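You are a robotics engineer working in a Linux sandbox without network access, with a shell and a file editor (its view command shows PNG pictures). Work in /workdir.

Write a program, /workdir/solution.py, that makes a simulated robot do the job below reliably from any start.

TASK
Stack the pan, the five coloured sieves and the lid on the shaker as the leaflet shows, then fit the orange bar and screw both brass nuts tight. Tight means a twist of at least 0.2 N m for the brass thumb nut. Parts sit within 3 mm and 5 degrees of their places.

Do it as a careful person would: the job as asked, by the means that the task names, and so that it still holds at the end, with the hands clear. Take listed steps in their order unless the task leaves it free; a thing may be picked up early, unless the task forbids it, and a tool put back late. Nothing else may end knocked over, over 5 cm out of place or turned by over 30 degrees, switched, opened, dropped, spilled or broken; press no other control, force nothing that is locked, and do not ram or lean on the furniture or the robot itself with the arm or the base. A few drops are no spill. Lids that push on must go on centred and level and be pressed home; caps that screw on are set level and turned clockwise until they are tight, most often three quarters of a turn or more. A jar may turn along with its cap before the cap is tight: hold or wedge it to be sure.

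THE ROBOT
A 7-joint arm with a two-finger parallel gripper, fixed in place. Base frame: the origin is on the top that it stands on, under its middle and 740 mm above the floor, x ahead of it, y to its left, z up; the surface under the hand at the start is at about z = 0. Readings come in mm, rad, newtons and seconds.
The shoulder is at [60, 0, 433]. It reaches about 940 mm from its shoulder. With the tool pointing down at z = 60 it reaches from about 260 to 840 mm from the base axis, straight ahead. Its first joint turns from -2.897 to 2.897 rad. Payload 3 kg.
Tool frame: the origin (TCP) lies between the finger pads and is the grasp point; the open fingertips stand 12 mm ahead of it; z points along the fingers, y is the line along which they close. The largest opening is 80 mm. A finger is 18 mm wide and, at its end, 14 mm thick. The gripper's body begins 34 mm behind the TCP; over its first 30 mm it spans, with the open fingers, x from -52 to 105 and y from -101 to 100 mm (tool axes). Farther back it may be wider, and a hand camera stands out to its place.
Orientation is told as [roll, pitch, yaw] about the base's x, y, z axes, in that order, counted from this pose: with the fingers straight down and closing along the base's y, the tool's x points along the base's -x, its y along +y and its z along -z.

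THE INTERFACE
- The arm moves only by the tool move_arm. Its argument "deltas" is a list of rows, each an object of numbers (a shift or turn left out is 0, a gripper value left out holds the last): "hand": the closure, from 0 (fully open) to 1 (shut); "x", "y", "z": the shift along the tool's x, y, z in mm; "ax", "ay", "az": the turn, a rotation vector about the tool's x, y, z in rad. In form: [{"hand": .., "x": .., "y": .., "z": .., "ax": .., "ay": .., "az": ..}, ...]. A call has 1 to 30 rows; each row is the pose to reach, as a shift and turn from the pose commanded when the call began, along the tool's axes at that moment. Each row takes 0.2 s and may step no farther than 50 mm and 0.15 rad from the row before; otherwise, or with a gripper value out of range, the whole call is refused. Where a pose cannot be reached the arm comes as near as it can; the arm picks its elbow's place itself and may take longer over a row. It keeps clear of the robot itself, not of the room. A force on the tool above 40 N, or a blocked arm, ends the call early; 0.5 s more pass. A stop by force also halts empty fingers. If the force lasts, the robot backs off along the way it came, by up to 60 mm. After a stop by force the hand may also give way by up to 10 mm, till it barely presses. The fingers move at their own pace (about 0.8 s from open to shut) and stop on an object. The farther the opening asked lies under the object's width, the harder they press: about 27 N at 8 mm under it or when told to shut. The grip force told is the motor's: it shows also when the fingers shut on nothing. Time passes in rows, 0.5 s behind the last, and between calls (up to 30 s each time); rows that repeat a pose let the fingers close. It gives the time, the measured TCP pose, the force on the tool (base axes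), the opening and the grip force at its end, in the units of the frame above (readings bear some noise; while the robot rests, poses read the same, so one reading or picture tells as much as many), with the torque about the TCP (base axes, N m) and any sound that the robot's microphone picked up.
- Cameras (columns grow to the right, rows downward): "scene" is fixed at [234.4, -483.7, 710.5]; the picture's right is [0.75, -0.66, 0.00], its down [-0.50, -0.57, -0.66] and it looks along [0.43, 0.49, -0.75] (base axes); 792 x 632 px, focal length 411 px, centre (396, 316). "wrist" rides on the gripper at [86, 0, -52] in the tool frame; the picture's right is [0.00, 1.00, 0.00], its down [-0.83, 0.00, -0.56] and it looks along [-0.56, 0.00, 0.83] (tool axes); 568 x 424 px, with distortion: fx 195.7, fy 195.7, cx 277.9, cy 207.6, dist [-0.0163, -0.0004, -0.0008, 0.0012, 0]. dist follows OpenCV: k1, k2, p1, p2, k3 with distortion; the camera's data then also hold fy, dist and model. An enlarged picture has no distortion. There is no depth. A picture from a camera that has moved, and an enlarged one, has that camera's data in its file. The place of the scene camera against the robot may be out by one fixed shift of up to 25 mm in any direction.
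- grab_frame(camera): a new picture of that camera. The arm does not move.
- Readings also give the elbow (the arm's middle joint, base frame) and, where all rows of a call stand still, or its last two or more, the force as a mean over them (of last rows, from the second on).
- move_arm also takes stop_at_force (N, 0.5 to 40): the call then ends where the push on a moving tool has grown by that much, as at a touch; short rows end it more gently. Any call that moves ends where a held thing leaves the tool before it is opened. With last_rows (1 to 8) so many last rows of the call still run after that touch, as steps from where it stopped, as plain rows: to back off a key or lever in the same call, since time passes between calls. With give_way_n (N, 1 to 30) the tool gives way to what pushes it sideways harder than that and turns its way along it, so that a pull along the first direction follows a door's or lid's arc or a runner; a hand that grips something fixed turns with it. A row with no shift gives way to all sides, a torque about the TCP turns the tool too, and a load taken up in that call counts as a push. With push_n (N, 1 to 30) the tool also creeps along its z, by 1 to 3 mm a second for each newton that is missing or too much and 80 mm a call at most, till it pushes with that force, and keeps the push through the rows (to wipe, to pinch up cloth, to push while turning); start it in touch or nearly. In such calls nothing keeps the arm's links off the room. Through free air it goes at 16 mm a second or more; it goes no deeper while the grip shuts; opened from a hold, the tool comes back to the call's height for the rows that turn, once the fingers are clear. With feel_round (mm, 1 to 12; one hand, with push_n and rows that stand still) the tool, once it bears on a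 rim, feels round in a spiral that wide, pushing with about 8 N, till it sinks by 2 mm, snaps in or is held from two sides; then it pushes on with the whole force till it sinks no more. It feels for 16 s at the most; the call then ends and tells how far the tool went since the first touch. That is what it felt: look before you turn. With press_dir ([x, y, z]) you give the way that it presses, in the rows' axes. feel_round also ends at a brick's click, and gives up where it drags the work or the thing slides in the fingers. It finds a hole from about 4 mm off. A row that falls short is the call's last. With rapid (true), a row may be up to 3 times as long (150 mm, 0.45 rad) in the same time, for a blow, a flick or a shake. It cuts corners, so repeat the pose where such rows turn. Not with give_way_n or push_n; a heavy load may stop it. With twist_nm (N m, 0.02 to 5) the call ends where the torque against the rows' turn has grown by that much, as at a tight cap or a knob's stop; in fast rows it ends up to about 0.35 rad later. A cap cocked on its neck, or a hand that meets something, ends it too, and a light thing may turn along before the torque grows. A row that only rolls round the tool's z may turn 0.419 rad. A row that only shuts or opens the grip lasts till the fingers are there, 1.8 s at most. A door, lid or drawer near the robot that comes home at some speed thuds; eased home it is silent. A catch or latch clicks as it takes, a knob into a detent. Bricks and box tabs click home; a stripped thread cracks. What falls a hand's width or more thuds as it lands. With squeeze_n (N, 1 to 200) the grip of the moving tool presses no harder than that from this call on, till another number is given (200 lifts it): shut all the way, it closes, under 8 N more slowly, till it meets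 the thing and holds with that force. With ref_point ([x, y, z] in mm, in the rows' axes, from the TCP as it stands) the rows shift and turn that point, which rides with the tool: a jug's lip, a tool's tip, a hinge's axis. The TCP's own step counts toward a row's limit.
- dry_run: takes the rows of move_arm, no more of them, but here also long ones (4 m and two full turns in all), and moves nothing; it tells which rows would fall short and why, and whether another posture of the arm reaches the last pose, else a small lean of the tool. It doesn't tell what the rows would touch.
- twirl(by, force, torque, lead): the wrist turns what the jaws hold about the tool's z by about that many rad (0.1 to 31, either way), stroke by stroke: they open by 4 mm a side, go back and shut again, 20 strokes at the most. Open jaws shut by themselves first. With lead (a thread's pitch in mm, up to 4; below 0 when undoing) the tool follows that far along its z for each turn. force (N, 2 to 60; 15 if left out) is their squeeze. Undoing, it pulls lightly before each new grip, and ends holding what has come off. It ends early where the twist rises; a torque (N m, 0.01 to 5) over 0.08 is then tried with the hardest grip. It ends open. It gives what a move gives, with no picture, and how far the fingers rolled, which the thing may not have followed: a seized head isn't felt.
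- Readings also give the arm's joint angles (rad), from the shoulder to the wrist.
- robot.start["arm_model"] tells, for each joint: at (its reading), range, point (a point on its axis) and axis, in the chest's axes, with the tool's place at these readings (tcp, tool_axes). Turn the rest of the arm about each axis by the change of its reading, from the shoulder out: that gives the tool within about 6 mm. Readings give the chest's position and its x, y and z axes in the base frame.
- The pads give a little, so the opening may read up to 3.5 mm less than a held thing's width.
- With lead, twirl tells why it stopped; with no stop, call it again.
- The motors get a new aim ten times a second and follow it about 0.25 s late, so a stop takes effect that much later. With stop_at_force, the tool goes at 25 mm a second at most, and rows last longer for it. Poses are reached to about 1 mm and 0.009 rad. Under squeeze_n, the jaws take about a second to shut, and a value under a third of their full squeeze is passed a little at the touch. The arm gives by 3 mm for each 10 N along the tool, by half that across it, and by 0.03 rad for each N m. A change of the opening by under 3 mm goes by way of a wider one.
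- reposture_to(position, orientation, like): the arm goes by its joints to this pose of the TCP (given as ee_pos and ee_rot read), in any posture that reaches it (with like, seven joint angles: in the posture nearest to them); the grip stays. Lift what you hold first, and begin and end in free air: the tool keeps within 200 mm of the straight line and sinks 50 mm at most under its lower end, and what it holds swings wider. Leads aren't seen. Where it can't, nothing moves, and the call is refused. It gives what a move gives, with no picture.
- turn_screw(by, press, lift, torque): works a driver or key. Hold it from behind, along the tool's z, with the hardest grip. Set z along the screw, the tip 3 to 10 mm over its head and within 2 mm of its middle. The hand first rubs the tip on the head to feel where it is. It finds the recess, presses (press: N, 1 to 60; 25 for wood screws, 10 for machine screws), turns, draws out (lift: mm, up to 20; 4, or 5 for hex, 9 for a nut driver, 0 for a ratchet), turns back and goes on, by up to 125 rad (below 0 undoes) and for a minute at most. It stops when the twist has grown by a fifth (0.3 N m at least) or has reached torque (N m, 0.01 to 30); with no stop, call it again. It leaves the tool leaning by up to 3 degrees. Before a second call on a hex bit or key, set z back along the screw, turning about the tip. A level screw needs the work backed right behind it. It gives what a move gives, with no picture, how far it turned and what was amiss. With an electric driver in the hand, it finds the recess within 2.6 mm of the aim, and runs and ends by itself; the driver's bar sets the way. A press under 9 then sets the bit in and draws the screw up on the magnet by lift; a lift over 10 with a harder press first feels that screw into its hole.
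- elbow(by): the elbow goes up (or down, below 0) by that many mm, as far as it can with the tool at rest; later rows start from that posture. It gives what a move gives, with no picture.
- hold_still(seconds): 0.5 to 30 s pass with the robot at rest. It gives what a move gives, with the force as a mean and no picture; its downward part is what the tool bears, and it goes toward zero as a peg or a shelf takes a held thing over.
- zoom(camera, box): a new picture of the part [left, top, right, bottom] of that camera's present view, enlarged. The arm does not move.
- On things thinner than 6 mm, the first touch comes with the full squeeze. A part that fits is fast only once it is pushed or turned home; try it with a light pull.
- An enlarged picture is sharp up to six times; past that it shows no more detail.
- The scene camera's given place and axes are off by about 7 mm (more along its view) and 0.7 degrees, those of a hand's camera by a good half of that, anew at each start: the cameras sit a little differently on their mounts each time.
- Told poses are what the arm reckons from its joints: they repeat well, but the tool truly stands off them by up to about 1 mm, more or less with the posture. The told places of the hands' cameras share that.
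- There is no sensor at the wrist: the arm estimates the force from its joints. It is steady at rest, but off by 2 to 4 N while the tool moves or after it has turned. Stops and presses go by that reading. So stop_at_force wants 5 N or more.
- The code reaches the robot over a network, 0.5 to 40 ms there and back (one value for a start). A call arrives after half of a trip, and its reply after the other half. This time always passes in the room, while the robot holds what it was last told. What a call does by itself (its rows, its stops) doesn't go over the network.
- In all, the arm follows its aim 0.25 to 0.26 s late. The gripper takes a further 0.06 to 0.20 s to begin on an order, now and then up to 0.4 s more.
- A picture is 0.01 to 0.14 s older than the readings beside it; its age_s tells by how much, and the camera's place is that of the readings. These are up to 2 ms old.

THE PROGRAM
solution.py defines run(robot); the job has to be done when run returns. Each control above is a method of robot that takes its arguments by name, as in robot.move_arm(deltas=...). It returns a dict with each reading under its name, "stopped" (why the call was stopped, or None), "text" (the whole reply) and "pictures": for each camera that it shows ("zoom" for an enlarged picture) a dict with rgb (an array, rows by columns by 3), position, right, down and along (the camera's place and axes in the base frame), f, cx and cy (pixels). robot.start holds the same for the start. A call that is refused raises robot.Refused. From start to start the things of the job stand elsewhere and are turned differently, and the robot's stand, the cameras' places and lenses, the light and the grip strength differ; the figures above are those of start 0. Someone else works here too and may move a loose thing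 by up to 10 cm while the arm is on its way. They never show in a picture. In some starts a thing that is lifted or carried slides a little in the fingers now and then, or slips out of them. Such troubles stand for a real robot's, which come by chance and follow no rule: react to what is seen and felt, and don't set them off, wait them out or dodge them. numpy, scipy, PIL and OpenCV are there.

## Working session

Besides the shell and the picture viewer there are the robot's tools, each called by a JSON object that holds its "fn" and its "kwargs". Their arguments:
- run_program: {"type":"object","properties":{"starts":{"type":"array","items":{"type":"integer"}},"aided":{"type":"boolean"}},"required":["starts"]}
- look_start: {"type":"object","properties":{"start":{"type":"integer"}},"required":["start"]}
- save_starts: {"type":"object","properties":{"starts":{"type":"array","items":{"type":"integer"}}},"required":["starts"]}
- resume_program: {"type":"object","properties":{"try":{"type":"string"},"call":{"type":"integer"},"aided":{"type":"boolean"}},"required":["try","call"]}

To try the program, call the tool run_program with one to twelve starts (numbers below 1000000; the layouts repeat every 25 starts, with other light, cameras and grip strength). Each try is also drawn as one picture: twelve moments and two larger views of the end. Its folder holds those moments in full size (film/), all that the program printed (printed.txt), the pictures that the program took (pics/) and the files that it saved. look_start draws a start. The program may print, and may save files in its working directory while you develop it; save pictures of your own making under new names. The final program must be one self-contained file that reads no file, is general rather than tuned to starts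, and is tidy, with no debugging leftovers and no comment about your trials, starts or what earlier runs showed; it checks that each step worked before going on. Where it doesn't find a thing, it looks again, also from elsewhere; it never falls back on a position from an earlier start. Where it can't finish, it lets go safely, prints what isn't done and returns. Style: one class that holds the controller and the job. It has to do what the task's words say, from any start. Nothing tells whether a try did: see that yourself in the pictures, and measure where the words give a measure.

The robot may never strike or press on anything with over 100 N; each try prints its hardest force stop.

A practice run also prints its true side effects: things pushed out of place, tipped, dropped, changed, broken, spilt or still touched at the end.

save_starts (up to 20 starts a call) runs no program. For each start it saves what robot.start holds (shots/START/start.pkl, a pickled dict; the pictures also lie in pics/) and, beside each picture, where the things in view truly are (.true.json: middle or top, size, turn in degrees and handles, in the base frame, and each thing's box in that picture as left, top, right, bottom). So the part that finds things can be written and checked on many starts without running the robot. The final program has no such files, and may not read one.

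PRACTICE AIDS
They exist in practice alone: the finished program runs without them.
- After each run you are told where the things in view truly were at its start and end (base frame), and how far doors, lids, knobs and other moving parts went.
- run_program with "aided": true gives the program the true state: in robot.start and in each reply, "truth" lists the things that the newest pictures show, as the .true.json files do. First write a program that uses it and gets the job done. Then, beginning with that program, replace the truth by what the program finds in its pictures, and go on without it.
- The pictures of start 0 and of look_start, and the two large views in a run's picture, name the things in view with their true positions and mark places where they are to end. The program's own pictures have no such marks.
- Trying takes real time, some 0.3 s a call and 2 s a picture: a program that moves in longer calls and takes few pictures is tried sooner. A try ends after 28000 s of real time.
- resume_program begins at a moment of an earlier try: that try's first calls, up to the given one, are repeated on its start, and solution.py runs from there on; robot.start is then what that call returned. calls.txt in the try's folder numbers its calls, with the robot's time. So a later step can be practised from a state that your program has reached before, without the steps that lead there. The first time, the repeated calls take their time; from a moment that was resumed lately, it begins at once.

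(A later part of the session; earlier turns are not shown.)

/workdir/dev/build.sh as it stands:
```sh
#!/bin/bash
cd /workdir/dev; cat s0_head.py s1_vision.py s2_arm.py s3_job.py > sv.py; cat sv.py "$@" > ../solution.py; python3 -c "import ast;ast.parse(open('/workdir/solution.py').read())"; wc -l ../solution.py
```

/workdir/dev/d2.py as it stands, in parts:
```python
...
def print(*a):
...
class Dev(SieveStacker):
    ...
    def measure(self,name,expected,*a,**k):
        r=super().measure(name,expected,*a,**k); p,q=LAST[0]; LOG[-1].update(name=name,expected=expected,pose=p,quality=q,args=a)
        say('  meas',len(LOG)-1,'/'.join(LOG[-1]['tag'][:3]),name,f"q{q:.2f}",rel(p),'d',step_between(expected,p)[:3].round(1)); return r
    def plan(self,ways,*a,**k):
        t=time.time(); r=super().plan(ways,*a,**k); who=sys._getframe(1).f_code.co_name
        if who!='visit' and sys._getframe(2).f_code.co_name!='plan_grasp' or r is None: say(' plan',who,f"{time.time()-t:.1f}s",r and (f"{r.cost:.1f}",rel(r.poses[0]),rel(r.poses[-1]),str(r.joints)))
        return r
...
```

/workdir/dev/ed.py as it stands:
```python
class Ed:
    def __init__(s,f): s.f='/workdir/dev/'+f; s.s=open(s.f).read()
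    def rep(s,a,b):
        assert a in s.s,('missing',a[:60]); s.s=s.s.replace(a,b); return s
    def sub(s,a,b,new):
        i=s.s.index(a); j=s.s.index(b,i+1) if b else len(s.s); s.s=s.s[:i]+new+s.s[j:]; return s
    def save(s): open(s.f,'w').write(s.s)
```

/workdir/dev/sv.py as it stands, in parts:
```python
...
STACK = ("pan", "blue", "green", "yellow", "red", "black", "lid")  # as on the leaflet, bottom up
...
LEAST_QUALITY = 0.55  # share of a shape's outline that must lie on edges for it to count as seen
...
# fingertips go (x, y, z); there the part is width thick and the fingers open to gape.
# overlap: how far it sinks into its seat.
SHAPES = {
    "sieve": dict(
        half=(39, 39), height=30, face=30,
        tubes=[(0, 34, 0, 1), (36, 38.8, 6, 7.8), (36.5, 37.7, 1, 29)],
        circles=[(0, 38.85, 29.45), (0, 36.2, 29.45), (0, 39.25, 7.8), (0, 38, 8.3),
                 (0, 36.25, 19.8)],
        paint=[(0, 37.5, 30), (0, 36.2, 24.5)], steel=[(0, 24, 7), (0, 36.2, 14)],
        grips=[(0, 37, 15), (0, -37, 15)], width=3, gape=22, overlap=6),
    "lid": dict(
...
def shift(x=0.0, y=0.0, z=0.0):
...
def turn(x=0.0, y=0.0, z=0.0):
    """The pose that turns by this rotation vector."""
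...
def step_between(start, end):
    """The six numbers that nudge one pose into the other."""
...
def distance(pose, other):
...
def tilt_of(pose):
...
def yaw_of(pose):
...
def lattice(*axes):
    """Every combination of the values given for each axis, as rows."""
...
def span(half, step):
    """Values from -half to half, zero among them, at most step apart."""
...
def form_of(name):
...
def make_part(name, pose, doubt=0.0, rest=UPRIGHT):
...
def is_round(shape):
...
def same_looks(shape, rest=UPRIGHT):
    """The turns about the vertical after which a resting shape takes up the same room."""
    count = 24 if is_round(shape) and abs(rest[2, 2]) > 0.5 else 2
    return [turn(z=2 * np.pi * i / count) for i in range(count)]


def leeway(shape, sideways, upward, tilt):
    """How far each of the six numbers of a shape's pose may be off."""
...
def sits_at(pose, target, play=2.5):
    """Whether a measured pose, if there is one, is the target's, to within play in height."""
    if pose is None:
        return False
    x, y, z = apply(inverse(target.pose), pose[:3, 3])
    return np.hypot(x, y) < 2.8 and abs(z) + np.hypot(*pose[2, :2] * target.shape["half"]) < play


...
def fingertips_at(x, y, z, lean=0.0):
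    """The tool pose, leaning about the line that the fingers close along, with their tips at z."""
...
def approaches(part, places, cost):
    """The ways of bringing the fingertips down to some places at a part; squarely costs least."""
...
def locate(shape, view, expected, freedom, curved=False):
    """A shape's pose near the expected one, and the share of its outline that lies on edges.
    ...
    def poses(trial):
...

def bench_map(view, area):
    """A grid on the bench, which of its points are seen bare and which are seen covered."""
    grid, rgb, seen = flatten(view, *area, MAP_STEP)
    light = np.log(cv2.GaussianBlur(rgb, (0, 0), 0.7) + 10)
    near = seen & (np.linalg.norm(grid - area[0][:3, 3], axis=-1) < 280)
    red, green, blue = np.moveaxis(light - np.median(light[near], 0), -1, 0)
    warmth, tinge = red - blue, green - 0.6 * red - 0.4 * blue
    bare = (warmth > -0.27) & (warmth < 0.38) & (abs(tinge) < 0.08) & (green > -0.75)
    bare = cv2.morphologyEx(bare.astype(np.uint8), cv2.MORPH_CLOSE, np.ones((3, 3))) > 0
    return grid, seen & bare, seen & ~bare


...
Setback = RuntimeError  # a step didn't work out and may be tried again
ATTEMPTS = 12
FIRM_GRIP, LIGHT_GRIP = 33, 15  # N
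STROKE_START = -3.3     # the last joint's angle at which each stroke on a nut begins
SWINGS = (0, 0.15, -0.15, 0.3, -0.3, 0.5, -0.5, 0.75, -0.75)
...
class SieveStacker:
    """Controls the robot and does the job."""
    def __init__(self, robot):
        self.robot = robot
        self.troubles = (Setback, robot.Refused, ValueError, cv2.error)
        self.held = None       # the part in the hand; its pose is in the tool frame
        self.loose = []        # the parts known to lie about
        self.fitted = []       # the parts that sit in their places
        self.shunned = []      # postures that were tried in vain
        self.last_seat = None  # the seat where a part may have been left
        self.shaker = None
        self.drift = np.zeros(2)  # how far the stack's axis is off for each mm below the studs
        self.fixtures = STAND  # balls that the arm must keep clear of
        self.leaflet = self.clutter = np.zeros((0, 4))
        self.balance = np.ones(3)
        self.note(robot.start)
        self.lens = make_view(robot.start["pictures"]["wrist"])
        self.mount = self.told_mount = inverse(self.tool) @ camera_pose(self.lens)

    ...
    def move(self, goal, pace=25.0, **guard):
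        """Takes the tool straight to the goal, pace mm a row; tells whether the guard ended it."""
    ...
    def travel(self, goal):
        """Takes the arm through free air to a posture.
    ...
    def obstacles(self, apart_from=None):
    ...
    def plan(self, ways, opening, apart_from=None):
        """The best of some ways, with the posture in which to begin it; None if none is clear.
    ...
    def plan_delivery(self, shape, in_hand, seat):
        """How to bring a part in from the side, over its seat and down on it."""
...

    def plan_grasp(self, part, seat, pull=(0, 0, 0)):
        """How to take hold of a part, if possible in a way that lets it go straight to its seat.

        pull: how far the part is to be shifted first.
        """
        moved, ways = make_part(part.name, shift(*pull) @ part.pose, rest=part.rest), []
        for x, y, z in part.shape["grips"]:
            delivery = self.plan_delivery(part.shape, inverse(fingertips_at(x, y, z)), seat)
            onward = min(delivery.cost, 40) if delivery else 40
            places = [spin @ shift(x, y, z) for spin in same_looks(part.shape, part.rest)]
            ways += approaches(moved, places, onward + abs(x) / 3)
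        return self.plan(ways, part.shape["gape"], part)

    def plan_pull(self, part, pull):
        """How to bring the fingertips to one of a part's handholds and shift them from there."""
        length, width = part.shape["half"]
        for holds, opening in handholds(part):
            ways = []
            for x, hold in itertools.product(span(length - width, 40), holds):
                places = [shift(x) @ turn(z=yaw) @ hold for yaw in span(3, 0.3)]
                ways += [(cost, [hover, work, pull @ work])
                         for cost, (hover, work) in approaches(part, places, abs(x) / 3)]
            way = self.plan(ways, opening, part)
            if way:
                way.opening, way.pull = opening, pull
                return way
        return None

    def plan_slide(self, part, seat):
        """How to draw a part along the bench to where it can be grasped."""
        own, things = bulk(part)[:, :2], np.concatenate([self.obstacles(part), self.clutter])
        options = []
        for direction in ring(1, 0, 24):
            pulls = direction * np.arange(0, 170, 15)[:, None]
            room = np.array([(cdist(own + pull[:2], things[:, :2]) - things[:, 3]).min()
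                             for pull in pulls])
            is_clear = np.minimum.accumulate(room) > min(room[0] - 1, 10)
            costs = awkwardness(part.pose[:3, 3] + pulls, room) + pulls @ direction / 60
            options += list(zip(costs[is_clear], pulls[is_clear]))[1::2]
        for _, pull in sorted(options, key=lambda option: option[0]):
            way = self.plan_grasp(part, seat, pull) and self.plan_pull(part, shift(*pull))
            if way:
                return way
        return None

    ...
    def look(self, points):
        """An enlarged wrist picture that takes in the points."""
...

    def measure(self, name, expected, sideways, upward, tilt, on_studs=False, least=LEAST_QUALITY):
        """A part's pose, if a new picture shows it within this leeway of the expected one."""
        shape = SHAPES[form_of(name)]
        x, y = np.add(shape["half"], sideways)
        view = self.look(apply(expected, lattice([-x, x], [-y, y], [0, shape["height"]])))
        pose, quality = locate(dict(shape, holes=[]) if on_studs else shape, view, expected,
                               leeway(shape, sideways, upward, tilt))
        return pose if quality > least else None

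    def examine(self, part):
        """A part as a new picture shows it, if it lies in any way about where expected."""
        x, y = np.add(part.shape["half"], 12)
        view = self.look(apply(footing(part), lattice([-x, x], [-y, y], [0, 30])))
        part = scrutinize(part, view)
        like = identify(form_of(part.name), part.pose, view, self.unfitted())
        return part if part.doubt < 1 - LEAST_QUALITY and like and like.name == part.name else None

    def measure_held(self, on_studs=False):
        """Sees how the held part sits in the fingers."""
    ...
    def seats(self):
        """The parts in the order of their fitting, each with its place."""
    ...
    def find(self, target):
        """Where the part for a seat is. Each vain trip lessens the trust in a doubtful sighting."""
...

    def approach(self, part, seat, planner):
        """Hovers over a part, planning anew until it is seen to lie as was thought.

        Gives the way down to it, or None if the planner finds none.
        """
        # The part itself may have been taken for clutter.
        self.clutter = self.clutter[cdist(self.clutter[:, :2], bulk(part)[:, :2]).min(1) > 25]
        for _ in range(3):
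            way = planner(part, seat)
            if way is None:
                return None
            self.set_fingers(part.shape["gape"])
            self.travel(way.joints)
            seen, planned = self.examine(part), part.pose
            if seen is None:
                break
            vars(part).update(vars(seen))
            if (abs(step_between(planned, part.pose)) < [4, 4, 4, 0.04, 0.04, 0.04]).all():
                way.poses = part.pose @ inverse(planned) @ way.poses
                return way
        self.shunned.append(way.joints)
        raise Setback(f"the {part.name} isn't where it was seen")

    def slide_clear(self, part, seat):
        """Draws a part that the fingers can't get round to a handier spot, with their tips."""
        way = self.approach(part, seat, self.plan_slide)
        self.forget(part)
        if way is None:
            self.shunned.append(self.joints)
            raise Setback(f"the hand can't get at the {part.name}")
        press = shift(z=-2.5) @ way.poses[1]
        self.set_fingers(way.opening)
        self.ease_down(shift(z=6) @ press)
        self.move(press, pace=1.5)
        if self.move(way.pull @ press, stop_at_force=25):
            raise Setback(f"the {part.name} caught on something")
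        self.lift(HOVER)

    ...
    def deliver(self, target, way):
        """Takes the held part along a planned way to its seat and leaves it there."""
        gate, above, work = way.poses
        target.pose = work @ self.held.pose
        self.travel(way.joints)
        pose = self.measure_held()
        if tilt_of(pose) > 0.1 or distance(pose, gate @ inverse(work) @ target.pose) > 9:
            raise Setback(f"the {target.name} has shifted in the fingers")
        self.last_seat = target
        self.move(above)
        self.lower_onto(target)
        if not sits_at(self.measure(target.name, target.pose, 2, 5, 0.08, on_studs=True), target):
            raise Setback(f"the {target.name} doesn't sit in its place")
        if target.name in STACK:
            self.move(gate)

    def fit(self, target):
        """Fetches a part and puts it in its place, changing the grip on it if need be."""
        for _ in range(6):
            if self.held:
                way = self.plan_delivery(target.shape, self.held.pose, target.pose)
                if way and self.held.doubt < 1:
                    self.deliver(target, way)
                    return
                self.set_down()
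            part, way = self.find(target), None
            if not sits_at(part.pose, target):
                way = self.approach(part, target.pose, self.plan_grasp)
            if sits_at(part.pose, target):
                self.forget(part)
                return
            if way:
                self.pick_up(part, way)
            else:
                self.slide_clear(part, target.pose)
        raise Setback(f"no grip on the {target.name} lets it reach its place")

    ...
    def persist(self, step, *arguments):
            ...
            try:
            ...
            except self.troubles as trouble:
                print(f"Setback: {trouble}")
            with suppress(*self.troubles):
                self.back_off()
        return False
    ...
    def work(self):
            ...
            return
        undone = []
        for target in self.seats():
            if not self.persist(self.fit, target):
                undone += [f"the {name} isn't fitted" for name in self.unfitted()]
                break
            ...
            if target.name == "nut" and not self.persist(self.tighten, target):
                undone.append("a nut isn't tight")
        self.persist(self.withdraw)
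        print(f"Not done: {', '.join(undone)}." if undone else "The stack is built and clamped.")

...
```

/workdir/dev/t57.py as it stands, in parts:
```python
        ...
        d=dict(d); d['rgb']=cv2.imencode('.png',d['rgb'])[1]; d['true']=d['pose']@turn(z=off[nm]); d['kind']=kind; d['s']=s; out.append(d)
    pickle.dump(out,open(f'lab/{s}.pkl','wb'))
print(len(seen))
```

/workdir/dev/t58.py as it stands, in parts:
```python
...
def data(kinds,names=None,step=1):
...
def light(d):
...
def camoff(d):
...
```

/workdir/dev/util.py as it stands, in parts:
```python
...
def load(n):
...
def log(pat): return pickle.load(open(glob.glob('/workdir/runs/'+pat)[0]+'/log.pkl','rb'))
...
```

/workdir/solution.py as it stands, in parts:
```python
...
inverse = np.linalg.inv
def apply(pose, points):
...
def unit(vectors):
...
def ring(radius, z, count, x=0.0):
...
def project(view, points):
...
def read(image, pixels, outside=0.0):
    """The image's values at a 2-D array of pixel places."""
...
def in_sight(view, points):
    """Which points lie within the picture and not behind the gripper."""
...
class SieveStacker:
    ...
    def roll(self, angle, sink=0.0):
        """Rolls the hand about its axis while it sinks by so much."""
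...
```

View /workdir/dev/a.png

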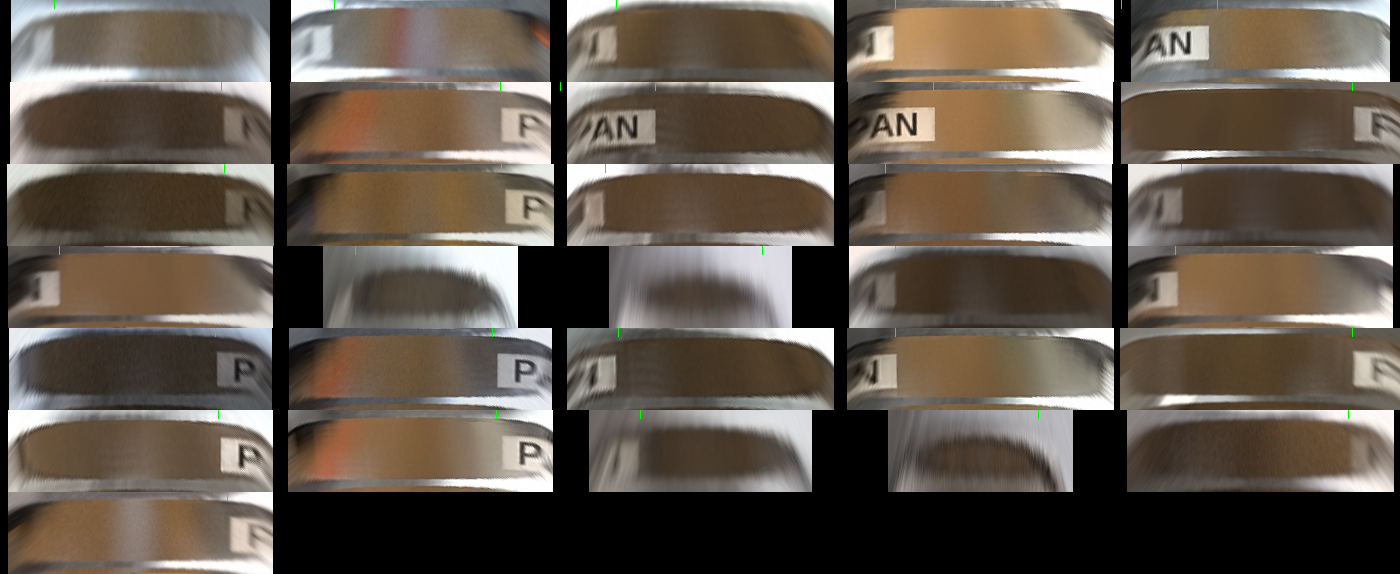

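```bash
cd /workdir/dev && tail -3 ../solution.py && cp ../solution.py final_058.py && for f in s0_head s1_vision s2_arm s3_job; do cp $f.py ${f%%_*}_v058.py; done
cat > t59.py <<'E'
from t58 import *
LABEL_ARC=np.radians(24.3)
def label_turn(view,pose,freedom=np.pi/2,P=dict(g=3,inc=.11,z=(14,21))):
    points=ring(38,0,720); normals=points/38
    wall=points+np.linspace(*P['z'],8)[:,None,None]*[0,0,1]
    facing=(unit(apply(inverse(pose),view.eye)-wall[4])*normals).sum(1)
    wall=apply(pose,wall)
    pale=np.log((read(view.rgb,project(view,wall))*view.balance).min(-1)+20)
    seen=(facing>P['inc'])&in_sight(view,wall).all(0)
    def at(a,k): return np.roll(a,-k,-1)
    score=0
    g=P['g']
    for side in (1,-1):
        step=at(pale,side*g)-at(pale,-side*g)-abs(at(pale,-side*g)-at(pale,-3*side*g))
        outside=np.array([at(pale,-side*k) for k in range(g,24)])
        ok=np.array([at(seen,-side*k) for k in range(g,24)])[:,None]
        rough=(abs(outside-outside[0])*ok).max(0).mean(0)
        e=(np.percentile(step,25,0)-P.get('r',.5)*rough)*(at(seen,g)&at(seen,-g))
        score=score+at(e,180-side*int(round(LABEL_ARC*360/np.pi)))
    score=score.reshape(2,360).sum(0)
    turns=(np.arange(360)*np.pi/360+np.pi/2)%np.pi-np.pi/2
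    i=np.where(abs(turns)<=freedom,score,-9).argmax()
    return turns[i],score[i]
if __name__=='__main__':
    R=[]
    for d in data(('hover','grip','gate','seat')):
        t,sc=label_turn(light(d),d['true']); e=apply(inverse(d['true']),d['eye'])
        R.append((d['s'],d['name'],d['kind'],abs(camoff(d)),np.degrees(t),sc,np.hypot(*e[:2])))
    pickle.dump(R,open('labres.pkl','wb'))
    for kind in('hover','grip','gate','seat'):
        for lo,hi in((0,40),(40,60),(60,68),(68,75),(75,91)):
            A=np.array([r[3:] for r in R if r[2]==kind and lo<=r[3]<hi]); good=abs(A[:,1])<4
            print(kind,lo,hi,len(A),'good',good.sum(),'err mean %.2f sd %.2f'%(A[good,1].mean(),A[good,1].std()),'good sc',np.percentile(A[good,2],[0,5,50]),'bad sc',np.sort(A[~good,2])[::-1][:6])
E
time python t59.py
```

```text
def run(robot):
    SieveStacker(robot).work()
hover 0 40 219 good 219 err mean 0.22 sd 0.94 good sc [0.   0.49 1.44] bad sc []
hover 40 60 75 good 75 err mean 0.16 sd 1.31 good sc [0.   0.21 0.93] bad sc []
hover 60 68 53 good 51 err mean 0.12 sd 1.39 good sc [0.   0.43 0.73] bad sc [0.02 0.  ]
hover 68 75 32 good 32 err mean -0.69 sd 1.45 good sc [0.   0.22 0.54] bad sc []
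hover 75 91 99 good 73 err mean 0.04 sd 0.75 good sc [0. 0. 0.] bad sc [0.03 0.03 0.03 0.02 0.02 0.01]
grip 0 40 92 good 88 err mean 0.09 sd 1.42 good sc [0.   0.65 1.79] bad sc [1.86 1.31 1.05 0.93]
grip 40 60 27 good 25 err mean 0.24 sd 1.45 good sc [0.54 0.63 1.1 ] bad sc [0.14 0.  ]
grip 60 68 22 good 20 err mean -0.47 sd 1.81 good sc [0.29 0.43 0.82] bad sc [0.98 0.84]
grip 68 75 10 good 8 err mean -0.63 sd 0.54 good sc [0.1  0.23 0.68] bad sc [0.01 0.  ]
grip 75 91 48 good 37 err mean -0.30 sd 1.19 good sc [0. 0. 0.] bad sc [0.03 0.03 0.03 0.03 0.02 0.02]
gate 0 40 191 good 185 err mean 0.11 sd 1.38 good sc [0.   0.57 1.55] bad sc [2.33 1.23 1.21 0.67 0.51 0.29]
gate 40 60 67 good 62 err mean -0.11 sd 1.65 good sc [0.   0.71 1.12] bad sc [1.34 1.09 1.04 0.94 0.6 ]
gate 60 68 54 good 51 err mean -0.27 sd 1.93 good sc [0.33 0.48 0.9 ] bad sc [0.97 0.55 0.18]
gate 68 75 23 good 20 err mean -0.67 sd 1.16 good sc [0.   0.   0.75] bad sc [0.67 0.66 0.4 ]
gate 75 91 81 good 69 err mean -0.00 sd 0.93 good sc [0. 0. 0.] bad sc [0.15 0.05 0.02 0.02 0.02 0.01]
seat 0 40 188 good 180 err mean 0.09 sd 1.34 good sc [0.   0.48 1.61] bad sc [2.42 1.66 1.48 1.25 1.17 1.08]
seat 40 60 69 good 62 err mean -0.15 sd 1.41 good sc [0.49 0.77 1.04] bad sc [1.26 1.02 1.01 0.96 0.9  0.76]
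seat 60 68 54 good 52 err mean -0.20 sd 2.09 good sc [0.03 0.15 0.91] bad sc [0.79 0.25]
seat 68 75 24 good 21 err mean -0.76 sd 1.33 good sc [0.38 0.4  0.7 ] bad sc [0.59 0.53 0.47]
seat 75 91 79 good 61 err mean 0.11 sd 0.96 good sc [0. 0. 0.] bad sc [0.2  0.02 0.01 0.01 0.01 0.01]
real	0m18.613s
user	0m15.846s
sys	0m2.443s
```

```bash
cd /workdir/dev && cat > t60.py <<'E'
from t59 import *
R=[]
for d in data(('hover','grip','gate','above','seat')):
    t,sc=label_turn(light(d),d['true']); e=apply(inverse(d['true']),d['eye'])
    R.append((d['s'],d['name'],d['kind'],camoff(d),np.degrees(t),sc,np.hypot(*e[:2])))
for nm in STACK[:6]:
    print(nm,end=' ')
    for lo,hi in((-75,-55),(-55,-30),(-30,0),(0,30),(30,55),(55,75)):
        A=np.array([r[4] for r in R if r[1]==nm and r[2]=='hover' and lo<=r[3]<hi and r[5]>.25])
        print('| %d %.1f±%.1f'%(len(A),A.mean(),A.std()) if len(A) else '|',end=' ')
    print()
G={}
for r in R: G.setdefault(r[:2],[]).append(r)
for k,g in G.items():
    if any(abs(r[4])>=4 and r[5]>.14 for r in g): print(k,'off %.0f r %.0f'%(g[0][3],g[0][6]),*['%s %.1f(%.2f)'%(r[2][:2],r[4],r[5]) for r in g])
print('weak',[(r[0],r[1],r[2][:2],round(r[3]),round(r[5],2),round(r[6])) for r in R if r[5]<.3 and abs(r[3])<68 and r[2] in('hover','gate')])
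E
python t60.py | sed 's/np.float64//g'
```

```text
pan | 6 1.4±0.4 | 3 0.5±0.7 | 29 1.0±0.8 | 10 -1.1±0.5 | 7 -0.7±0.8 | 9 -1.3±0.6 
blue | 7 1.2±0.7 | 15 0.4±1.0 | 9 0.8±0.5 | 14 -0.0±0.5 | 4 -0.7±0.9 | 3 -2.0±0.8 
green | 9 1.4±0.6 | 8 1.4±0.6 | 19 1.0±0.4 | 9 -0.5±0.7 | 6 -1.2±0.5 | 12 -1.8±0.6 
yellow | 8 0.6±0.5 | 12 0.6±0.5 | 12 0.5±0.3 | 3 -0.7±0.2 | 6 -0.5±0.8 | 13 -1.2±0.2 
red | 9 1.2±0.4 | 18 0.7±0.8 | 8 0.6±1.0 | 15 -0.6±0.6 | 6 -0.9±0.6 | 8 -1.3±0.6 
black | 6 1.4±0.7 | 7 1.6±0.2 | 16 0.7±0.7 | 27 -0.6±0.7 | 4 -0.6±0.6 | 3 -1.8±0.5 
(12, 'pan') off -24 r 112 ho 1.5(1.96) gr 4.0(1.86)
(23, 'blue') off -39 r 101 ho -0.5(1.08) gr 4.0(1.05)
(302, 'black') off -52 r 93 ho 1.5(1.16) ga 4.0(1.34) ab 4.0(1.28) ab 4.5(1.29) se 4.5(1.26)
(303, 'red') off 72 r 95 ho -2.0(0.77) ga -4.0(0.67) ab -4.0(0.41) ab -4.0(0.49) se -4.0(0.47)
(304, 'red') off 21 r 93 ho -0.5(1.77) ga -4.5(1.21) ab -4.5(1.26) ab -4.5(1.26) se -4.5(1.48)
(311, 'pan') off 66 r 96 ho -1.0(0.42) ga 38.0(0.55) ab 37.5(0.46) ab -2.0(0.51) se -2.0(0.64)
(312, 'pan') off 44 r 87 ho 0.5(0.82) ga -5.5(0.60) ab -5.5(0.77) ab -5.5(0.53) se -4.0(0.76)
(312, 'red') off 1 r 97 ho 0.0(2.51) ga 1.5(2.60) ab 4.5(2.65) ab 4.0(2.48) se 4.0(2.42)
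(318, 'black') off -30 r 93 ho 0.0(1.12) ga 0.5(1.25) ab 4.0(1.29) ab 4.5(1.28) se 4.5(1.25)
(321, 'pan') off 35 r 101 ho -1.0(0.75) ga -4.0(0.29) ab -3.5(0.49) ab -3.0(0.61) se -2.5(0.78)
(326, 'black') off -31 r 92 ho 1.5(1.07) ga 5.5(1.23) ab 5.5(1.16) ab 5.0(1.14) se 5.5(1.08)
(329, 'pan') off 40 r 91 ho -1.5(0.65) ga 2.0(0.30) ab 3.5(0.71) ab 3.0(0.62) se 4.0(0.67)
(329, 'green') off 71 r 91 ho -2.0(0.42) ga -5.0(0.66) ab -4.5(0.64) ab -4.5(0.66) se -5.0(0.59)
(337, 'yellow') off -86 r 98 ho 89.0(0.00) ga 82.5(0.15) ab 66.5(0.55) ab 65.0(0.29) se 70.5(0.20)
(341, 'green') off -54 r 95 ho 2.0(1.01) ga 4.5(1.09) ab 3.5(1.07) ab 3.5(1.10) se 4.5(1.01)
(346, 'green') off -25 r 92 ho 1.5(1.12) ga 2.0(1.44) ab 4.0(1.16) ab 3.5(1.15) se 5.0(1.17)
(352, 'green') off 60 r 91 ho -3.0(0.91) gr -4.0(0.98) ga -4.0(0.97) ab -4.0(0.93) ab -4.5(0.93) se -4.5(0.79)
(366, 'red') off -59 r 93 ho 2.0(1.01) gr 3.5(1.10) ga 3.5(1.37) ab 3.5(1.22) ab 3.5(1.11) se 4.0(1.02)
(368, 'pan') off 27 r 94 ho -1.0(0.91) gr 0.0(1.02) ga -6.0(0.51) ab -6.0(0.48) ab -6.0(0.84) se -5.5(0.90)
(377, 'pan') off -25 r 94 ho 1.0(0.61) gr 3.0(0.72) ga 6.5(0.67) ab 6.5(0.60) ab 6.5(0.68) se 4.5(0.69)
(377, 'green') off -45 r 92 ho 1.0(0.79) gr 0.5(0.84) ga 4.0(1.04) ab 4.0(1.00) ab 4.5(1.01) se 4.5(0.96)
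(387, 'pan') off -27 r 104 ho 2.0(1.50) gr 4.5(1.31)
(394, 'yellow') off 71 r 100 ho -1.0(0.43) gr -0.5(0.67) ga -4.0(0.40) ab -5.0(0.23) ab -4.5(0.36) se -4.5(0.53)
(398, 'blue') off -36 r 105 ho 0.0(0.93) gr 4.0(0.93)
(463, 'pan') off -63 r 94 ho 2.0(0.69) gr 4.0(0.84) ga 4.0(0.18) ab 4.0(0.46) ab 4.0(0.45) se 4.0(0.25)
(464, 'red') off -27 r 96 ho 2.0(1.58) gr -1.5(1.41) ga 3.0(1.40) ab 3.5(1.33) ab 3.0(1.30) se 4.0(1.66)
(466, 'blue') off 43 r 95 ho -1.0(0.93) gr -1.5(1.07) ga -7.5(0.94) ab -7.5(0.94) ab -7.5(0.92) se -6.5(0.90)
(467, 'pan') off 54 r 68 ho -2.0(0.13) gr 36.5(0.14)
(470, 'black') off -13 r 99 ho 1.0(2.10) gr 2.5(2.40) ga -4.0(2.33) ab -3.5(2.38) ab -3.5(2.35) se -3.5(2.24)
weak [(303, 'blue', 'ho', -66, (0.02), 67), (313, 'blue', 'ho', -58, (0.24), 82), (314, 'blue', 'ho', 13, (0.0), 38), (320, 'pan', 'ho', -36, (0.22), 69), (321, 'pan', 'ga', 35, (0.29), 101), (328, 'blue', 'ho', -65, (0.0), 66), (329, 'blue', 'ho', 66, (0.0), 73), (330, 'pan', 'ga', -33, (0.24), 90), (340, 'black', 'ho', 29, (0.0), 50), (340, 'black', 'ga', 38, (0.0), 44), (342, 'pan', 'ho', 56, (0.0), 58), (345, 'pan', 'ho', -55, (0.0), 54), (364, 'blue', 'ho', 12, (0.0), 43), (365, 'black', 'ho', 33, (0.0), 55), (370, 'pan', 'ho', -34, (0.13), 60), (371, 'pan', 'ga', 37, (0.22), 91), (437, 'blue', 'ho', 9, (0.29), 68), (463, 'pan', 'ga', -62, (0.18), 94), (464, 'blue', 'ho', 9, (0.0), 49), (465, 'black', 'ga', 41, (0.0), 44), (467, 'pan', 'ho', 54, (0.13), 68), (470, 'pan', 'ho', -53, (0.0), 55)]
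```

```bash
cd /workdir/dev && python - <<'E'
from ed import Ed
Ed("s0_head.py").rep('''# overlap: how far it sinks into its seat.
''','''# overlap: how far it sinks into its seat. labels: the two paper labels on its y axis (radius,
# bottom, top, half the angle that each spans).
''').rep('''        grips=[(0, 37, 15), (0, -37, 15)], width=3, gape=22, overlap=6),''','''        labels=(38, 12, 23, 0.41),
        grips=[(0, 37, 15), (0, -37, 15)], width=3, gape=22, overlap=6),''').rep('''    """The turns about the vertical after which a resting shape takes up the same room."""
    count = 24 if is_round(shape) and abs(rest[2, 2]) > 0.5 else 2
''','''    """The turns about the vertical after which a resting shape looks the same."""
    count = 24 if is_round(shape) and "labels" not in shape and abs(rest[2, 2]) > 0.5 else 2
''').rep('''    x, y, z = apply(inverse(target.pose), pose[:3, 3])
    return np.hypot(x, y) < 2.8''','''    error = inverse(target.pose) @ pose
    if "labels" in target.shape and abs(np.sin(yaw_of(error))) > 0.06:
        return False
    x, y, z = error[:3, 3]
    return np.hypot(x, y) < 2.8''').save()
Ed("s1_vision.py").rep('''def bench_map(view, area):''','''def label_turn(shape, view, pose, freedom):
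    """How far, up to freedom, a shape's labels are turned from the pose's; None if they don't show.

    A label's end is a sharp step from pale paper to an even wall.
    """
    radius, bottom, top, half_angle = shape["labels"]
    eye = apply(inverse(pose), view.eye) - [0, 0, (bottom + top) / 2]
    turns, scores = span(freedom, 0.008), 0
    past_end = np.r_[-1, 1:8] * 0.026
    for middle, side in itertools.product((-np.pi / 2, np.pi / 2), (-1, 1)):
        angles = turns[:, None] + middle + side * (half_angle + past_end)
        outward = np.dstack([np.cos(angles), np.sin(angles), 0 * angles])
        rows = [apply(pose, radius * outward + [0, 0, z]) for z in range(bottom + 2, top - 1)]
        seen = ((unit(eye - radius * outward) * outward).sum(-1) > 0.11) & in_sight(view, rows[-1])
        pale = np.log([(read(view.rgb, project(view, row)) * view.balance).min(-1) + 20
                       for row in rows])
        step, uneven = pale[..., 0] - pale[..., 1], abs(pale[..., 2:] - pale[..., 1:2])
        uneven = uneven[..., 1] + (uneven * seen[:, 2:]).max(-1).mean(0) / 2
        scores += np.percentile(step - uneven, 25, axis=0) * seen[:, :2].all(1)
    if scores.max() < 0.2:
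        return None
    near = abs(turns - turns[scores.argmax()]) < 0.06
    return np.average(turns, weights=near * (scores - scores.max() / 2).clip(0))


def bench_map(view, area):''').save()
e=Ed("s3_job.py")
e.rep('''        self.last_seat = None ''','''        self.setbacks = 0      # how often the present step has gone wrong
        self.undone = []       # what is left to do, in words
        self.turn_known = True  # whether the last measurement told which way round its part is
        self.last_seat = None ''')
e.sub("    def plan_grasp(self","    def plan_pull(",'''    def rate_grips(self, target):
        """The grips on a part with their costs; one that can't bring it to its seat costs most."""
        grips = []
        yaws = np.arange(12) * np.pi / 12 if "labels" in target.shape else [0]
        for yaw, (x, y, z) in itertools.product(yaws, target.shape["grips"]):
            in_hand = inverse(turn(z=yaw) @ fingertips_at(x, y, z))
            delivery = self.plan_delivery(target.shape, in_hand, target.pose)
            cost = min(delivery.cost, REGRIP_COST) if delivery else REGRIP_COST
            grips.append((cost + abs(x) / 3, turn(z=yaw) @ shift(x, y, z)))
        return grips

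    def plan_grasp(self, part, grips, pull=(0, 0, 0)):
        """How to take hold of a part, once it has been shifted by pull."""
        moved, ways = make_part(part.name, shift(*pull) @ part.pose, rest=part.rest), []
        for cost, grip in grips:
            ways += approaches(moved, same_looks(part.shape, part.rest) @ grip, cost)
        return self.plan(ways, part.shape["gape"], part)

''')
e.rep("ATTEMPTS = 12\n","ATTEMPTS = 12\nREGRIP_COST = 40\n")
e.rep("def plan_slide(self, part, seat)","def plan_slide(self, part, grips)").rep("self.plan_grasp(part, seat, pull)","self.plan_grasp(part, grips, pull)")
e.rep("def approach(self, part, seat, planner)","def approach(self, part, grips, planner)").rep("planner(part, seat)","planner(part, grips)")
e.rep("def slide_clear(self, part, seat)","def slide_clear(self, part, grips)").rep("self.approach(part, seat, self.plan_slide)","self.approach(part, grips, self.plan_slide)")
e.sub("    def measure(self, name","    def examine(",'''    def measure(self, name, expected, sideways, upward, tilt, spin=0.3, on_studs=False,
                least=LEAST_QUALITY):
        """A part's pose, if a new picture shows it within this leeway of the expected one."""
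        shape = SHAPES[form_of(name)]
        x, y = np.add(shape["half"], sideways)
        view = self.look(apply(expected, lattice([-x, x], [-y, y], [0, shape["height"]])))
        pose, quality = locate(dict(shape, holes=[]) if on_studs else shape, view, expected,
                               leeway(shape, sideways, upward, tilt))
        if quality <= least:
            return None
        angle = label_turn(shape, view, pose, spin) if "labels" in shape else 0
        self.turn_known = angle is not None
        return pose @ turn(z=angle or 0)

    def read_labels(self, part):
        """Looks at a sieve's wall from the side, past all else, to see which way round it is."""
        things, place, ways = self.obstacles(part)[:, :3], part.pose[:3, 3], []
        for yaw, side in itertools.product(span(3, 0.3), (-140, 140)):
            tool = shift(*place) @ turn(z=yaw) @ fingertips_at(-40, side, 100)
            sight = np.linspace(place, (tool @ self.mount)[:3, 3], 10)[3:]
            ways.append((max(0, 45 - cdist(sight, things).min()), [tool]))
        for _ in range(2):
            way = self.plan(ways, self.opening)
            if way is None:
                return
            self.travel(way.joints)
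            pose = self.measure(part.name, part.pose, 8, 3, 0.05, spin=1.65)
            if pose is not None and self.turn_known:
                part.pose = part.pose @ turn(z=yaw_of(inverse(part.pose) @ pose))
                return
            ways = [(cost, poses) for cost, poses in ways
                    if distance(poses[0] @ self.mount, self.tool @ self.mount) > 100]

''')
e.rep('''            raise Setback(f"the {target.name} has shifted in the fingers")
''','''            raise Setback(f"the {target.name} has shifted in the fingers")
        if not self.turn_known and self.setbacks < ATTEMPTS / 3:
            self.held.doubt = 1
            raise Setback(f"the {target.name} doesn't show its labels")
        turn_known = self.turn_known
''').rep('''        pose = self.measure_held()
        if tilt_of(pose) > 0.1 or distance(pose, gate @ inverse(work) @ target.pose) > 9:
''','''        error = step_between(gate @ inverse(work) @ target.pose, self.measure_held())
        if np.linalg.norm(error[:3]) > 9 or np.linalg.norm(error[3:]) > 0.1:
''').rep('''        if target.name in STACK:
            self.move(gate)
''','''        if not turn_known:
            self.undone.append(f"the {target.name} may not have a label to the front")
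        if target.name in STACK:
            self.move(gate)
''')
e.rep('''            part, way = self.find(target), None
            if not sits_at(part.pose, target):
                way = self.approach(part, target.pose, self.plan_grasp)
''','''            part, grips, way = self.find(target), self.rate_grips(target), None
            if not sits_at(part.pose, target):
                if "labels" in part.shape:
                    self.read_labels(part)
                way = self.approach(part, grips, self.plan_grasp)
''').rep("self.slide_clear(part, target.pose)","self.slide_clear(part, grips)")
e.rep('''        self.shunned = []
        for _ in range(ATTEMPTS):
''','''        self.shunned, self.setbacks = [], 0
        while self.setbacks < ATTEMPTS:
''').rep('''                print(f"Setback: {trouble}")
''','''                print(f"Setback: {trouble}")
                self.setbacks += 1
''')
e.rep('''        undone = []
''','').rep("                undone += [","                self.undone += [").rep('''                undone.append("a nut''','''                self.undone.append("a nut''').rep('''        print(f"Not done: {', '.join(undone)}." if undone else "The stack is built and clamped.")''','''        if self.undone:
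            print(f"Not done: {', '.join(self.undone)}.")
        else:
            print("The stack is built and clamped.")''')
e.save()
E
./build.sh; cat > t61.py <<'E'
from t58 import *
R=[]
for d in data(('hover','grip','gate','above','seat')):
    o=camoff(d); e=apply(inverse(d['true']),d['eye'])
    t=label_turn(SHAPES['sieve'],light(d),d['true'],.3)
    R.append((d['s'],d['name'],d['kind'],o,np.nan if t is None else np.degrees(t),np.hypot(*e[:2])))
for nm in STACK[:6]:
    print(nm,end=' ')
    for lo,hi in((-75,-55),(-55,-30),(-30,0),(0,30),(30,55),(55,75)):
        A=np.array([r[4] for r in R if r[1]==nm and r[2]=='hover' and lo<=r[3]<hi and r[4]==r[4]])
        print('| %d %.1f±%.1f'%(len(A),A.mean(),A.std()) if len(A) else '|',end=' ')
    print()
print('miss',[(r[0],r[1],r[2][:2],round(r[3]),round(r[5])) for r in R if r[4]!=r[4] and abs(r[3])<70 and r[2] in('gate','above','seat')],sum(abs(r[3])<70 and r[2] in('gate','above','seat') for r in R))
G={}
for r in R: G.setdefault(r[:2],[]).append(r)
for a,b in((0,-4),(-4,-3),(-3,-2),(-2,-1)):
    D=np.array([g[b][4]-g[a][4] for g in G.values() if g[-1][2]=='seat']); D=D[D==D]; print(a,b,len(D),D.std().round(2),np.sort(abs(D))[-6:])
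E
python t61.py; cat > t62.py <<'E'
from sv import *
from util import *
import time
s=SieveStacker.__new__(SieveStacker); vars(s).update(pickle.load(open('/workdir/runs/058_start463/state.pkl','rb')))
s.joints=np.array([-.5,.3,0,2.2,0,.5,-1.]); F=s.fitted
for k in (0,1,3,5):
    s.fitted=F[:k]; t=time.time(); g=s.rate_grips(s.seats()[k]); print(k,'%.1fs'%(time.time()-t)); print(np.array([c for c,_ in g]).reshape(12,2).T.round(0))
E
python t62.py
```

```text
1707 ../solution.py
pan | 7 0.0±0.2 | 4 -0.3±0.2 | 11 -0.0±0.5 | 6 0.4±0.9 | 7 0.3±0.3 | 9 -0.2±0.6 
blue | 8 -0.0±0.5 | 15 -0.5±0.5 | 4 -0.5±1.0 | 12 0.7±0.4 | 4 0.4±0.3 | 4 -0.3±1.1 
green | 9 0.2±0.6 | 8 -0.2±0.4 | 15 0.4±0.5 | 6 -0.1±0.2 | 6 0.2±0.3 | 12 -0.4±0.4 
yellow | 8 -0.5±0.4 | 12 -0.4±0.3 | 4 -0.4±0.6 | 1 0.5±0.0 | 6 0.6±0.7 | 13 -0.0±0.2 
red | 9 0.0±0.3 | 18 -0.4±0.4 | 8 0.3±0.5 | 11 0.0±0.4 | 6 0.4±0.2 | 9 -0.0±0.5 
black | 6 0.2±0.6 | 7 0.1±0.2 | 8 0.2±0.5 | 20 -0.1±0.4 | 4 0.4±0.1 | 3 -0.1±0.4 
miss [(301, 'pan', 'se', 26, 98), (302, 'pan', 'ga', -26, 96), (302, 'pan', 'ab', -26, 96), (302, 'pan', 'ab', -25, 96), (304, 'green', 'se', 26, 92), (304, 'yellow', 'ab', -20, 92), (304, 'yellow', 'ab', -20, 92), (304, 'yellow', 'se', -20, 92), (306, 'blue', 'ga', -20, 96), (306, 'blue', 'ab', -20, 96), (306, 'blue', 'ab', -20, 96), (306, 'red', 'ga', 26, 97), (306, 'red', 'se', 26, 97), (307, 'pan', 'ga', -21, 97), (307, 'pan', 'ab', -21, 97), (308, 'pan', 'se', 67, 89), (308, 'yellow', 'ga', -18, 88), (308, 'yellow', 'ab', -18, 88), (308, 'yellow', 'ab', -18, 88), (308, 'yellow', 'se', -18, 88), (308, 'red', 'ga', 18, 89), (308, 'red', 'ab', 18, 89), (308, 'red', 'ab', 18, 89), (308, 'red', 'se', 18, 89), (310, 'black', 'ga', 11, 92), (310, 'black', 'ab', 11, 92), (313, 'pan', 'se', -64, 91), (313, 'yellow',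 'ga', -15, 90), (313, 'yellow', 'ab', -15, 90), (313, 'yellow', 'ab', -15, 90), (313, 'yellow', 'se', -15, 90), (313, 'red', 'ab', -5, 90), (316, 'pan', 'se', 0, 91), (318, 'pan', 'se', 27, 94), (319, 'blue', 'ab', 17, 89), (320, 'yellow', 'ab', -20, 93), (321, 'green', 'ga', -27, 99), (321, 'green', 'ab', -27, 99), (321, 'green', 'ab', -27, 99), (321, 'green', 'se', -27, 99), (321, 'red', 'ga', 25, 101), (321, 'red', 'ab', 25, 101), (321, 'red', 'se', 24, 101), (321, 'black', 'ga', 20, 101), (321, 'black', 'ab', 20, 101), (321, 'black', 'ab', 20, 101), (324, 'pan', 'se', -64, 95), (324, 'yellow', 'ga', -17, 96), (324, 'yellow', 'ab', -17, 96), (324, 'yellow', 'ab', -17, 96), (324, 'yellow', 'se', -17, 95), (325, 'pan', 'ga', -17, 91), (325, 'pan', 'ab', -17, 91), (325, 'pan', 'ab', -17, 91), (326, 'pan', 'se', 26, 93), (327, 'red', 'se', -29, 93), (329, 'black', 'ga', 20, 91), (331, 'pan', 'ga', -22, 93), (331, 'pan', 'ab', -22, 93), (331, 'red', 'ga', 20, 93), (331, 'red', 'ab', 20, 93), (331, 'red', 'se', 19, 92), (333, 'green', 'ga', -22, 89), (333, 'yellow', 'ga', -19, 88), (333, 'yellow', 'ab', -19, 88), (333, 'red', 'ga', 17, 89), (334, 'pan', 'ga', -26, 93), (334, 'pan', 'ab', -26, 93), (340, 'black', 'ga', 38, 44), (340, 'black', 'ab', 38, 44), (340, 'black', 'ab', 37, 44), (340, 'black', 'se', 36, 45), (343, 'pan', 'se', 29, 94), (344, 'pan', 'se', 24, 93), (345, 'blue', 'ab', -24, 108), (345, 'blue', 'se', -24, 108), (345, 'yellow', 'ga', -16, 96), (345, 'yellow', 'ab', -16, 96), (345, 'yellow', 'ab', -16, 96), (345, 'yellow', 'se', -16, 97), (345, 'black', 'ga', -13, 96), (345, 'black', 'ab', -13, 96), (345, 'black', 'ab', -13, 96), (345, 'black', 'se', -13, 96), (352, 'pan', 'ga', -26, 91), (352, 'pan', 'ab', -26, 91), (362, 'black', 'ga', 15, 91), (362, 'black',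 'ab', 15, 91), (362, 'black', 'ab', 15, 91), (363, 'pan', 'se', -60, 92), (364, 'red', 'se', -29, 98), (365, 'black', 'se', 35, 53), (368, 'yellow', 'ga', 10, 92), (368, 'yellow', 'ab', 10, 92), (368, 'yellow', 'ab', 10, 92), (368, 'yellow', 'se', 11, 92), (370, 'yellow', 'ga', -15, 90), (370, 'yellow', 'ab', -15, 90), (370, 'yellow', 'ab', -16, 90), (370, 'black', 'ab', -12, 90), (371, 'green', 'ga', -23, 94), (371, 'green', 'ab', -23, 94), (371, 'green', 'ab', -23, 94), (371, 'red', 'ga', 26, 92), (394, 'blue', 'ab', 12, 94), (437, 'black', 'ga', 16, 91), (437, 'black', 'ab', 16, 91), (437, 'black', 'ab', 16, 91), (463, 'pan', 'ga', -62, 94), (464, 'red', 'se', -27, 97), (465, 'black', 'ga', 41, 44), (467, 'blue', 'ga', -4, 83), (467, 'blue', 'ab', -4, 83), (467, 'blue', 'ab', -4, 83), (467, 'blue', 'se', -5, 84), (468, 'pan', 'se', 31, 98), (468, 'green', 'ga', -20, 100), (468, 'green', 'ab', -20, 100), (468, 'green', 'ab', -20, 100), (471, 'red', 'se', 25, 95), (471, 'black', 'ga', 22, 95), (471, 'black', 'ab', 22, 95), (471, 'black', 'ab', 22, 95), (471, 'black', 'se', 22, 95), (475, 'pan', 'ab', -12, 90), (477, 'pan', 'ab', -28, 93)] 1264
0 -4 271 1.37 [3.65 4.32 4.84 5.18 5.19 6.33]
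-4 -3 299 0.46 [0.99 1.84 2.4  3.42 4.11 4.57]
-3 -2 303 0.15 [0.36 0.36 0.47 0.49 1.07 1.34]
-2 -1 294 0.33 [1.   1.03 1.05 1.11 1.44 1.52]Traceback (most recent call last):
  File "/workdir/dev/t62.py", line 4, in <module>
    s=SieveStacker.__new__(SieveStacker); vars(s).update(pickle.load(open('/workdir/runs/058_start463/state.pkl','rb')))
                                                         ~~~~~~~~~~~^^^^^^^^^^^^^^^^^^^^^^^^^^^^^^^^^^^^^^^^^^^^^^^^^^^
AttributeError: Can't get attribute 'Refused' on <module '__main__' from '/workdir/dev/t62.py'>
```

```bash
cd /workdir/dev && cat > tmp.py <<'E'
from t58 import *
import inspect,sv
src=inspect.getsource(label_turn).replace("        scores += np.percentile(step - uneven, 25, axis=0) * seen[:, :2].all(1)","        q=np.percentile(step - uneven, 25, axis=0) * seen[:, :2].all(1); scores+=q; q.any() and print(q[28:50])")
exec(src)
for s,nm in((313,'yellow'),(302,'pan')):
  for d in pickle.load(open(f'lab/{s}.pkl','rb')):
    if d['name']==nm and d['kind']=='gate':
        d['rgb']=cv2.imdecode(d['rgb'],1); print(label_turn(SHAPES['sieve'],light(d),d['true'],.3))
E
python tmp.py
```

```text
[-0.13 -0.13 -0.07  0.44  1.1   1.26  1.39  1.41  1.34  0.8  -0.63 -1.94 -2.38 -2.42 -2.5  -2.51 -2.05 -1.4  -1.54 -2.08 -2.02 -1.33]
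[-0.72 -1.07 -1.83 -2.32 -2.14 -1.87 -1.86 -1.83 -1.59 -1.02 -0.23  0.53  0.89  1.07  1.01  0.83  0.54  0.21 -0.05 -0.22 -0.26 -0.27]
None
[-0.03 -0.04 -0.04 -0.04 -0.02 -0.01  0.25  0.54  0.6   0.6   0.59  0.58  0.34 -0.45 -0.9  -0.94 -0.94 -0.93 -0.93 -0.74 -0.41 -0.33]
[-0.42 -0.41 -0.42 -0.43 -0.47 -0.54 -0.64 -0.79 -0.94 -1.04 -1.09 -1.01 -0.82 -0.5  -0.2   0.08  0.32  0.42  0.44  0.37  0.3   0.13]
None
```

```bash
cd /workdir/dev && cat > tmp.py <<'E'
from t58 import *
import inspect,sv
src=inspect.getsource(label_turn).replace("        scores += np.percentile(step - uneven, 25, axis=0) * seen[:, :2].all(1)","        q=np.percentile(step - uneven, 25, axis=0) * seen[:, :2].all(1); scores+=q\n        if q.max()>.3: E.append((side,np.average(turns,weights=(q-q.max()/2).clip(0)),((middle+side*half_angle-np.arctan2(eye[1],eye[0])+np.pi)%(2*np.pi)-np.pi)*side))")
exec(src)
D=list(data(('hover',),step=2))
for r in (37.7,38,38.3,38.6):
    E=[]
    for d in D: label_turn(dict(labels=(r,12,23,.425)),light(d),d['true'],.12)
    E=np.array(E); w=np.degrees(E[:,0]*E[:,1]); a=np.degrees(E[:,2])
    print(r,*['%d:%.1f±%.1f'%(lo,w[m].mean(),w[m].std()) for lo in range(-60,60,20) for m in [(a>=lo)&(a<lo+20)]])
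E
python tmp.py
```

```text
37.7 -60:-2.2±0.6 -40:-1.2±0.5 -20:-0.4±0.4 0:0.2±0.5 20:1.3±0.7 40:3.0±0.9
38 -60:-1.1±0.5 -40:-0.7±0.5 -20:-0.3±0.3 0:0.1±0.4 20:0.7±0.5 40:1.9±0.7
38.3 -60:-0.0±0.4 -40:-0.1±0.4 -20:-0.2±0.4 0:-0.1±0.4 20:0.2±0.5 40:0.7±0.5
38.6 -60:1.1±0.4 -40:0.4±0.5 -20:-0.1±0.3 0:-0.2±0.3 20:-0.4±0.4 40:-0.7±0.7
```

```bash
cd /workdir/dev && sed -i 's/labels=(38, 12, 23, 0.41)/labels=(38.35, 12, 23, 0.425)/' s0_head.py && sed -i 's/scores += np.percentile(step - uneven, 25, axis=0) \* seen/scores += np.percentile(step - uneven, 25, axis=0).clip(0) * seen/' s1_vision.py && ./build.sh && python t61.py && sed -i 's/^import time/import time\nclass Refused(Exception): pass/' t62.py && python t62.py
```

```text
1707 ../solution.py
pan | 7 -0.1±0.3 | 4 0.4±0.2 | 29 0.2±0.4 | 10 -0.0±0.4 | 7 -0.2±0.3 | 9 0.2±0.4 
blue | 8 -0.1±0.5 | 15 -0.0±0.4 | 9 0.2±0.3 | 14 0.1±0.3 | 4 -0.1±0.2 | 5 0.4±0.7 
green | 9 -0.0±0.6 | 8 0.3±0.4 | 19 0.4±0.2 | 9 -0.1±0.3 | 6 -0.2±0.3 | 12 -0.2±0.4 
yellow | 8 -0.5±0.4 | 12 0.1±0.3 | 12 -0.0±0.2 | 3 -0.2±0.1 | 6 -0.1±0.6 | 13 0.2±0.3 
red | 9 -0.2±0.4 | 18 0.1±0.3 | 8 0.3±0.4 | 15 -0.1±0.4 | 6 -0.1±0.3 | 9 0.2±0.3 
black | 6 0.1±0.4 | 7 0.4±0.2 | 16 0.3±0.4 | 27 -0.1±0.4 | 4 -0.2±0.2 | 3 -0.2±0.2 
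miss [(308, 'pan', 'se', 67, 89), (313, 'pan', 'se', -64, 91), (324, 'pan', 'se', -64, 95), (340, 'black', 'ga', 38, 44), (340, 'black', 'ab', 38, 44), (340, 'black', 'ab', 37, 44), (340, 'black', 'se', 36, 45), (363, 'pan', 'se', -60, 92), (365, 'black', 'se', 35, 53), (463, 'pan', 'ga', -62, 94), (465, 'black', 'ga', 41, 44)] 1264
0 -4 337 1.33 [4.19 4.67 5.16 5.23 5.31 6.19]
-4 -3 346 0.42 [0.82 2.18 2.94 3.36 3.95 4.19]
-3 -2 347 0.22 [0.38 0.39 0.41 0.43 0.48 3.54]
-2 -1 344 1.11 [ 0.54  0.55  0.57  0.64  0.65 20.1 ]
0 0.7s
[[13. 40. 40. 40. 40. 40. 40. 40. 40. 40. 28. 13.]
 [13. 17. 29. 40. 40. 40. 40. 40. 40. 40. 40. 40.]]
1 0.8s
[[ 8. 40. 40. 40. 40. 40. 40. 40. 40. 40. 28. 13.]
 [ 8. 13. 26. 40. 40. 40. 40. 40. 40. 40. 40. 40.]]
3 0.7s
[[ 4. 40. 40. 40. 40. 40. 40. 40. 40. 40. 16.  6.]
 [ 3.  6. 15. 40. 40. 40. 40. 40. 40. 40. 40. 40.]]
5 1.3s
[[ 3. 40. 40. 21. 18. 40. 40. 40. 18. 40. 10.  4.]
 [ 3.  4. 10. 40. 17. 40. 40. 40. 13. 18. 40. 40.]]
```

```bash
cd /workdir/dev && cat >> t61.py <<'E'
for k,g in G.items():
    if g[-1][2]=='seat' and max(abs(g[-1][4]-g[-2][4]),abs(g[-3][4]-g[-2][4]))>3: print(k,g[0][3],[round(r[4],1) for r in g])
E
python t61.py | tail -2; python - <<'E'
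from ed import Ed
Ed("d2.py").rep("""step_between(expected,p)[:3].round(1)); return r""","""step_between(expected,p)[:3].round(1),'' if r is None or form_of(name)!='sieve' else 'LAB %.1f -> %.1f'%(np.degrees(yaw_of(inverse(p)@r)),np.degrees(yaw_of(inverse(self.shaker)@r))) if self.turn_known else 'NOLAB'); return r""").rep("""sys._getframe(2).f_code.co_name!='plan_grasp' or r is None:""","""sys._getframe(2).f_code.co_name!='rate_grips':""").save()
E
./build.sh d2.py
```

```text
(372, 'green') 82.5799725122024 [nan, nan, np.float64(-17.2), np.float64(-17.0), np.float64(-16.9), np.float64(3.2)]
(475, 'pan') -12.577174691869999 [np.float64(0.3), np.float64(1.5), np.float64(1.5), np.float64(1.8), np.float64(-1.7), np.float64(-1.8)]
1783 ../solution.py
```

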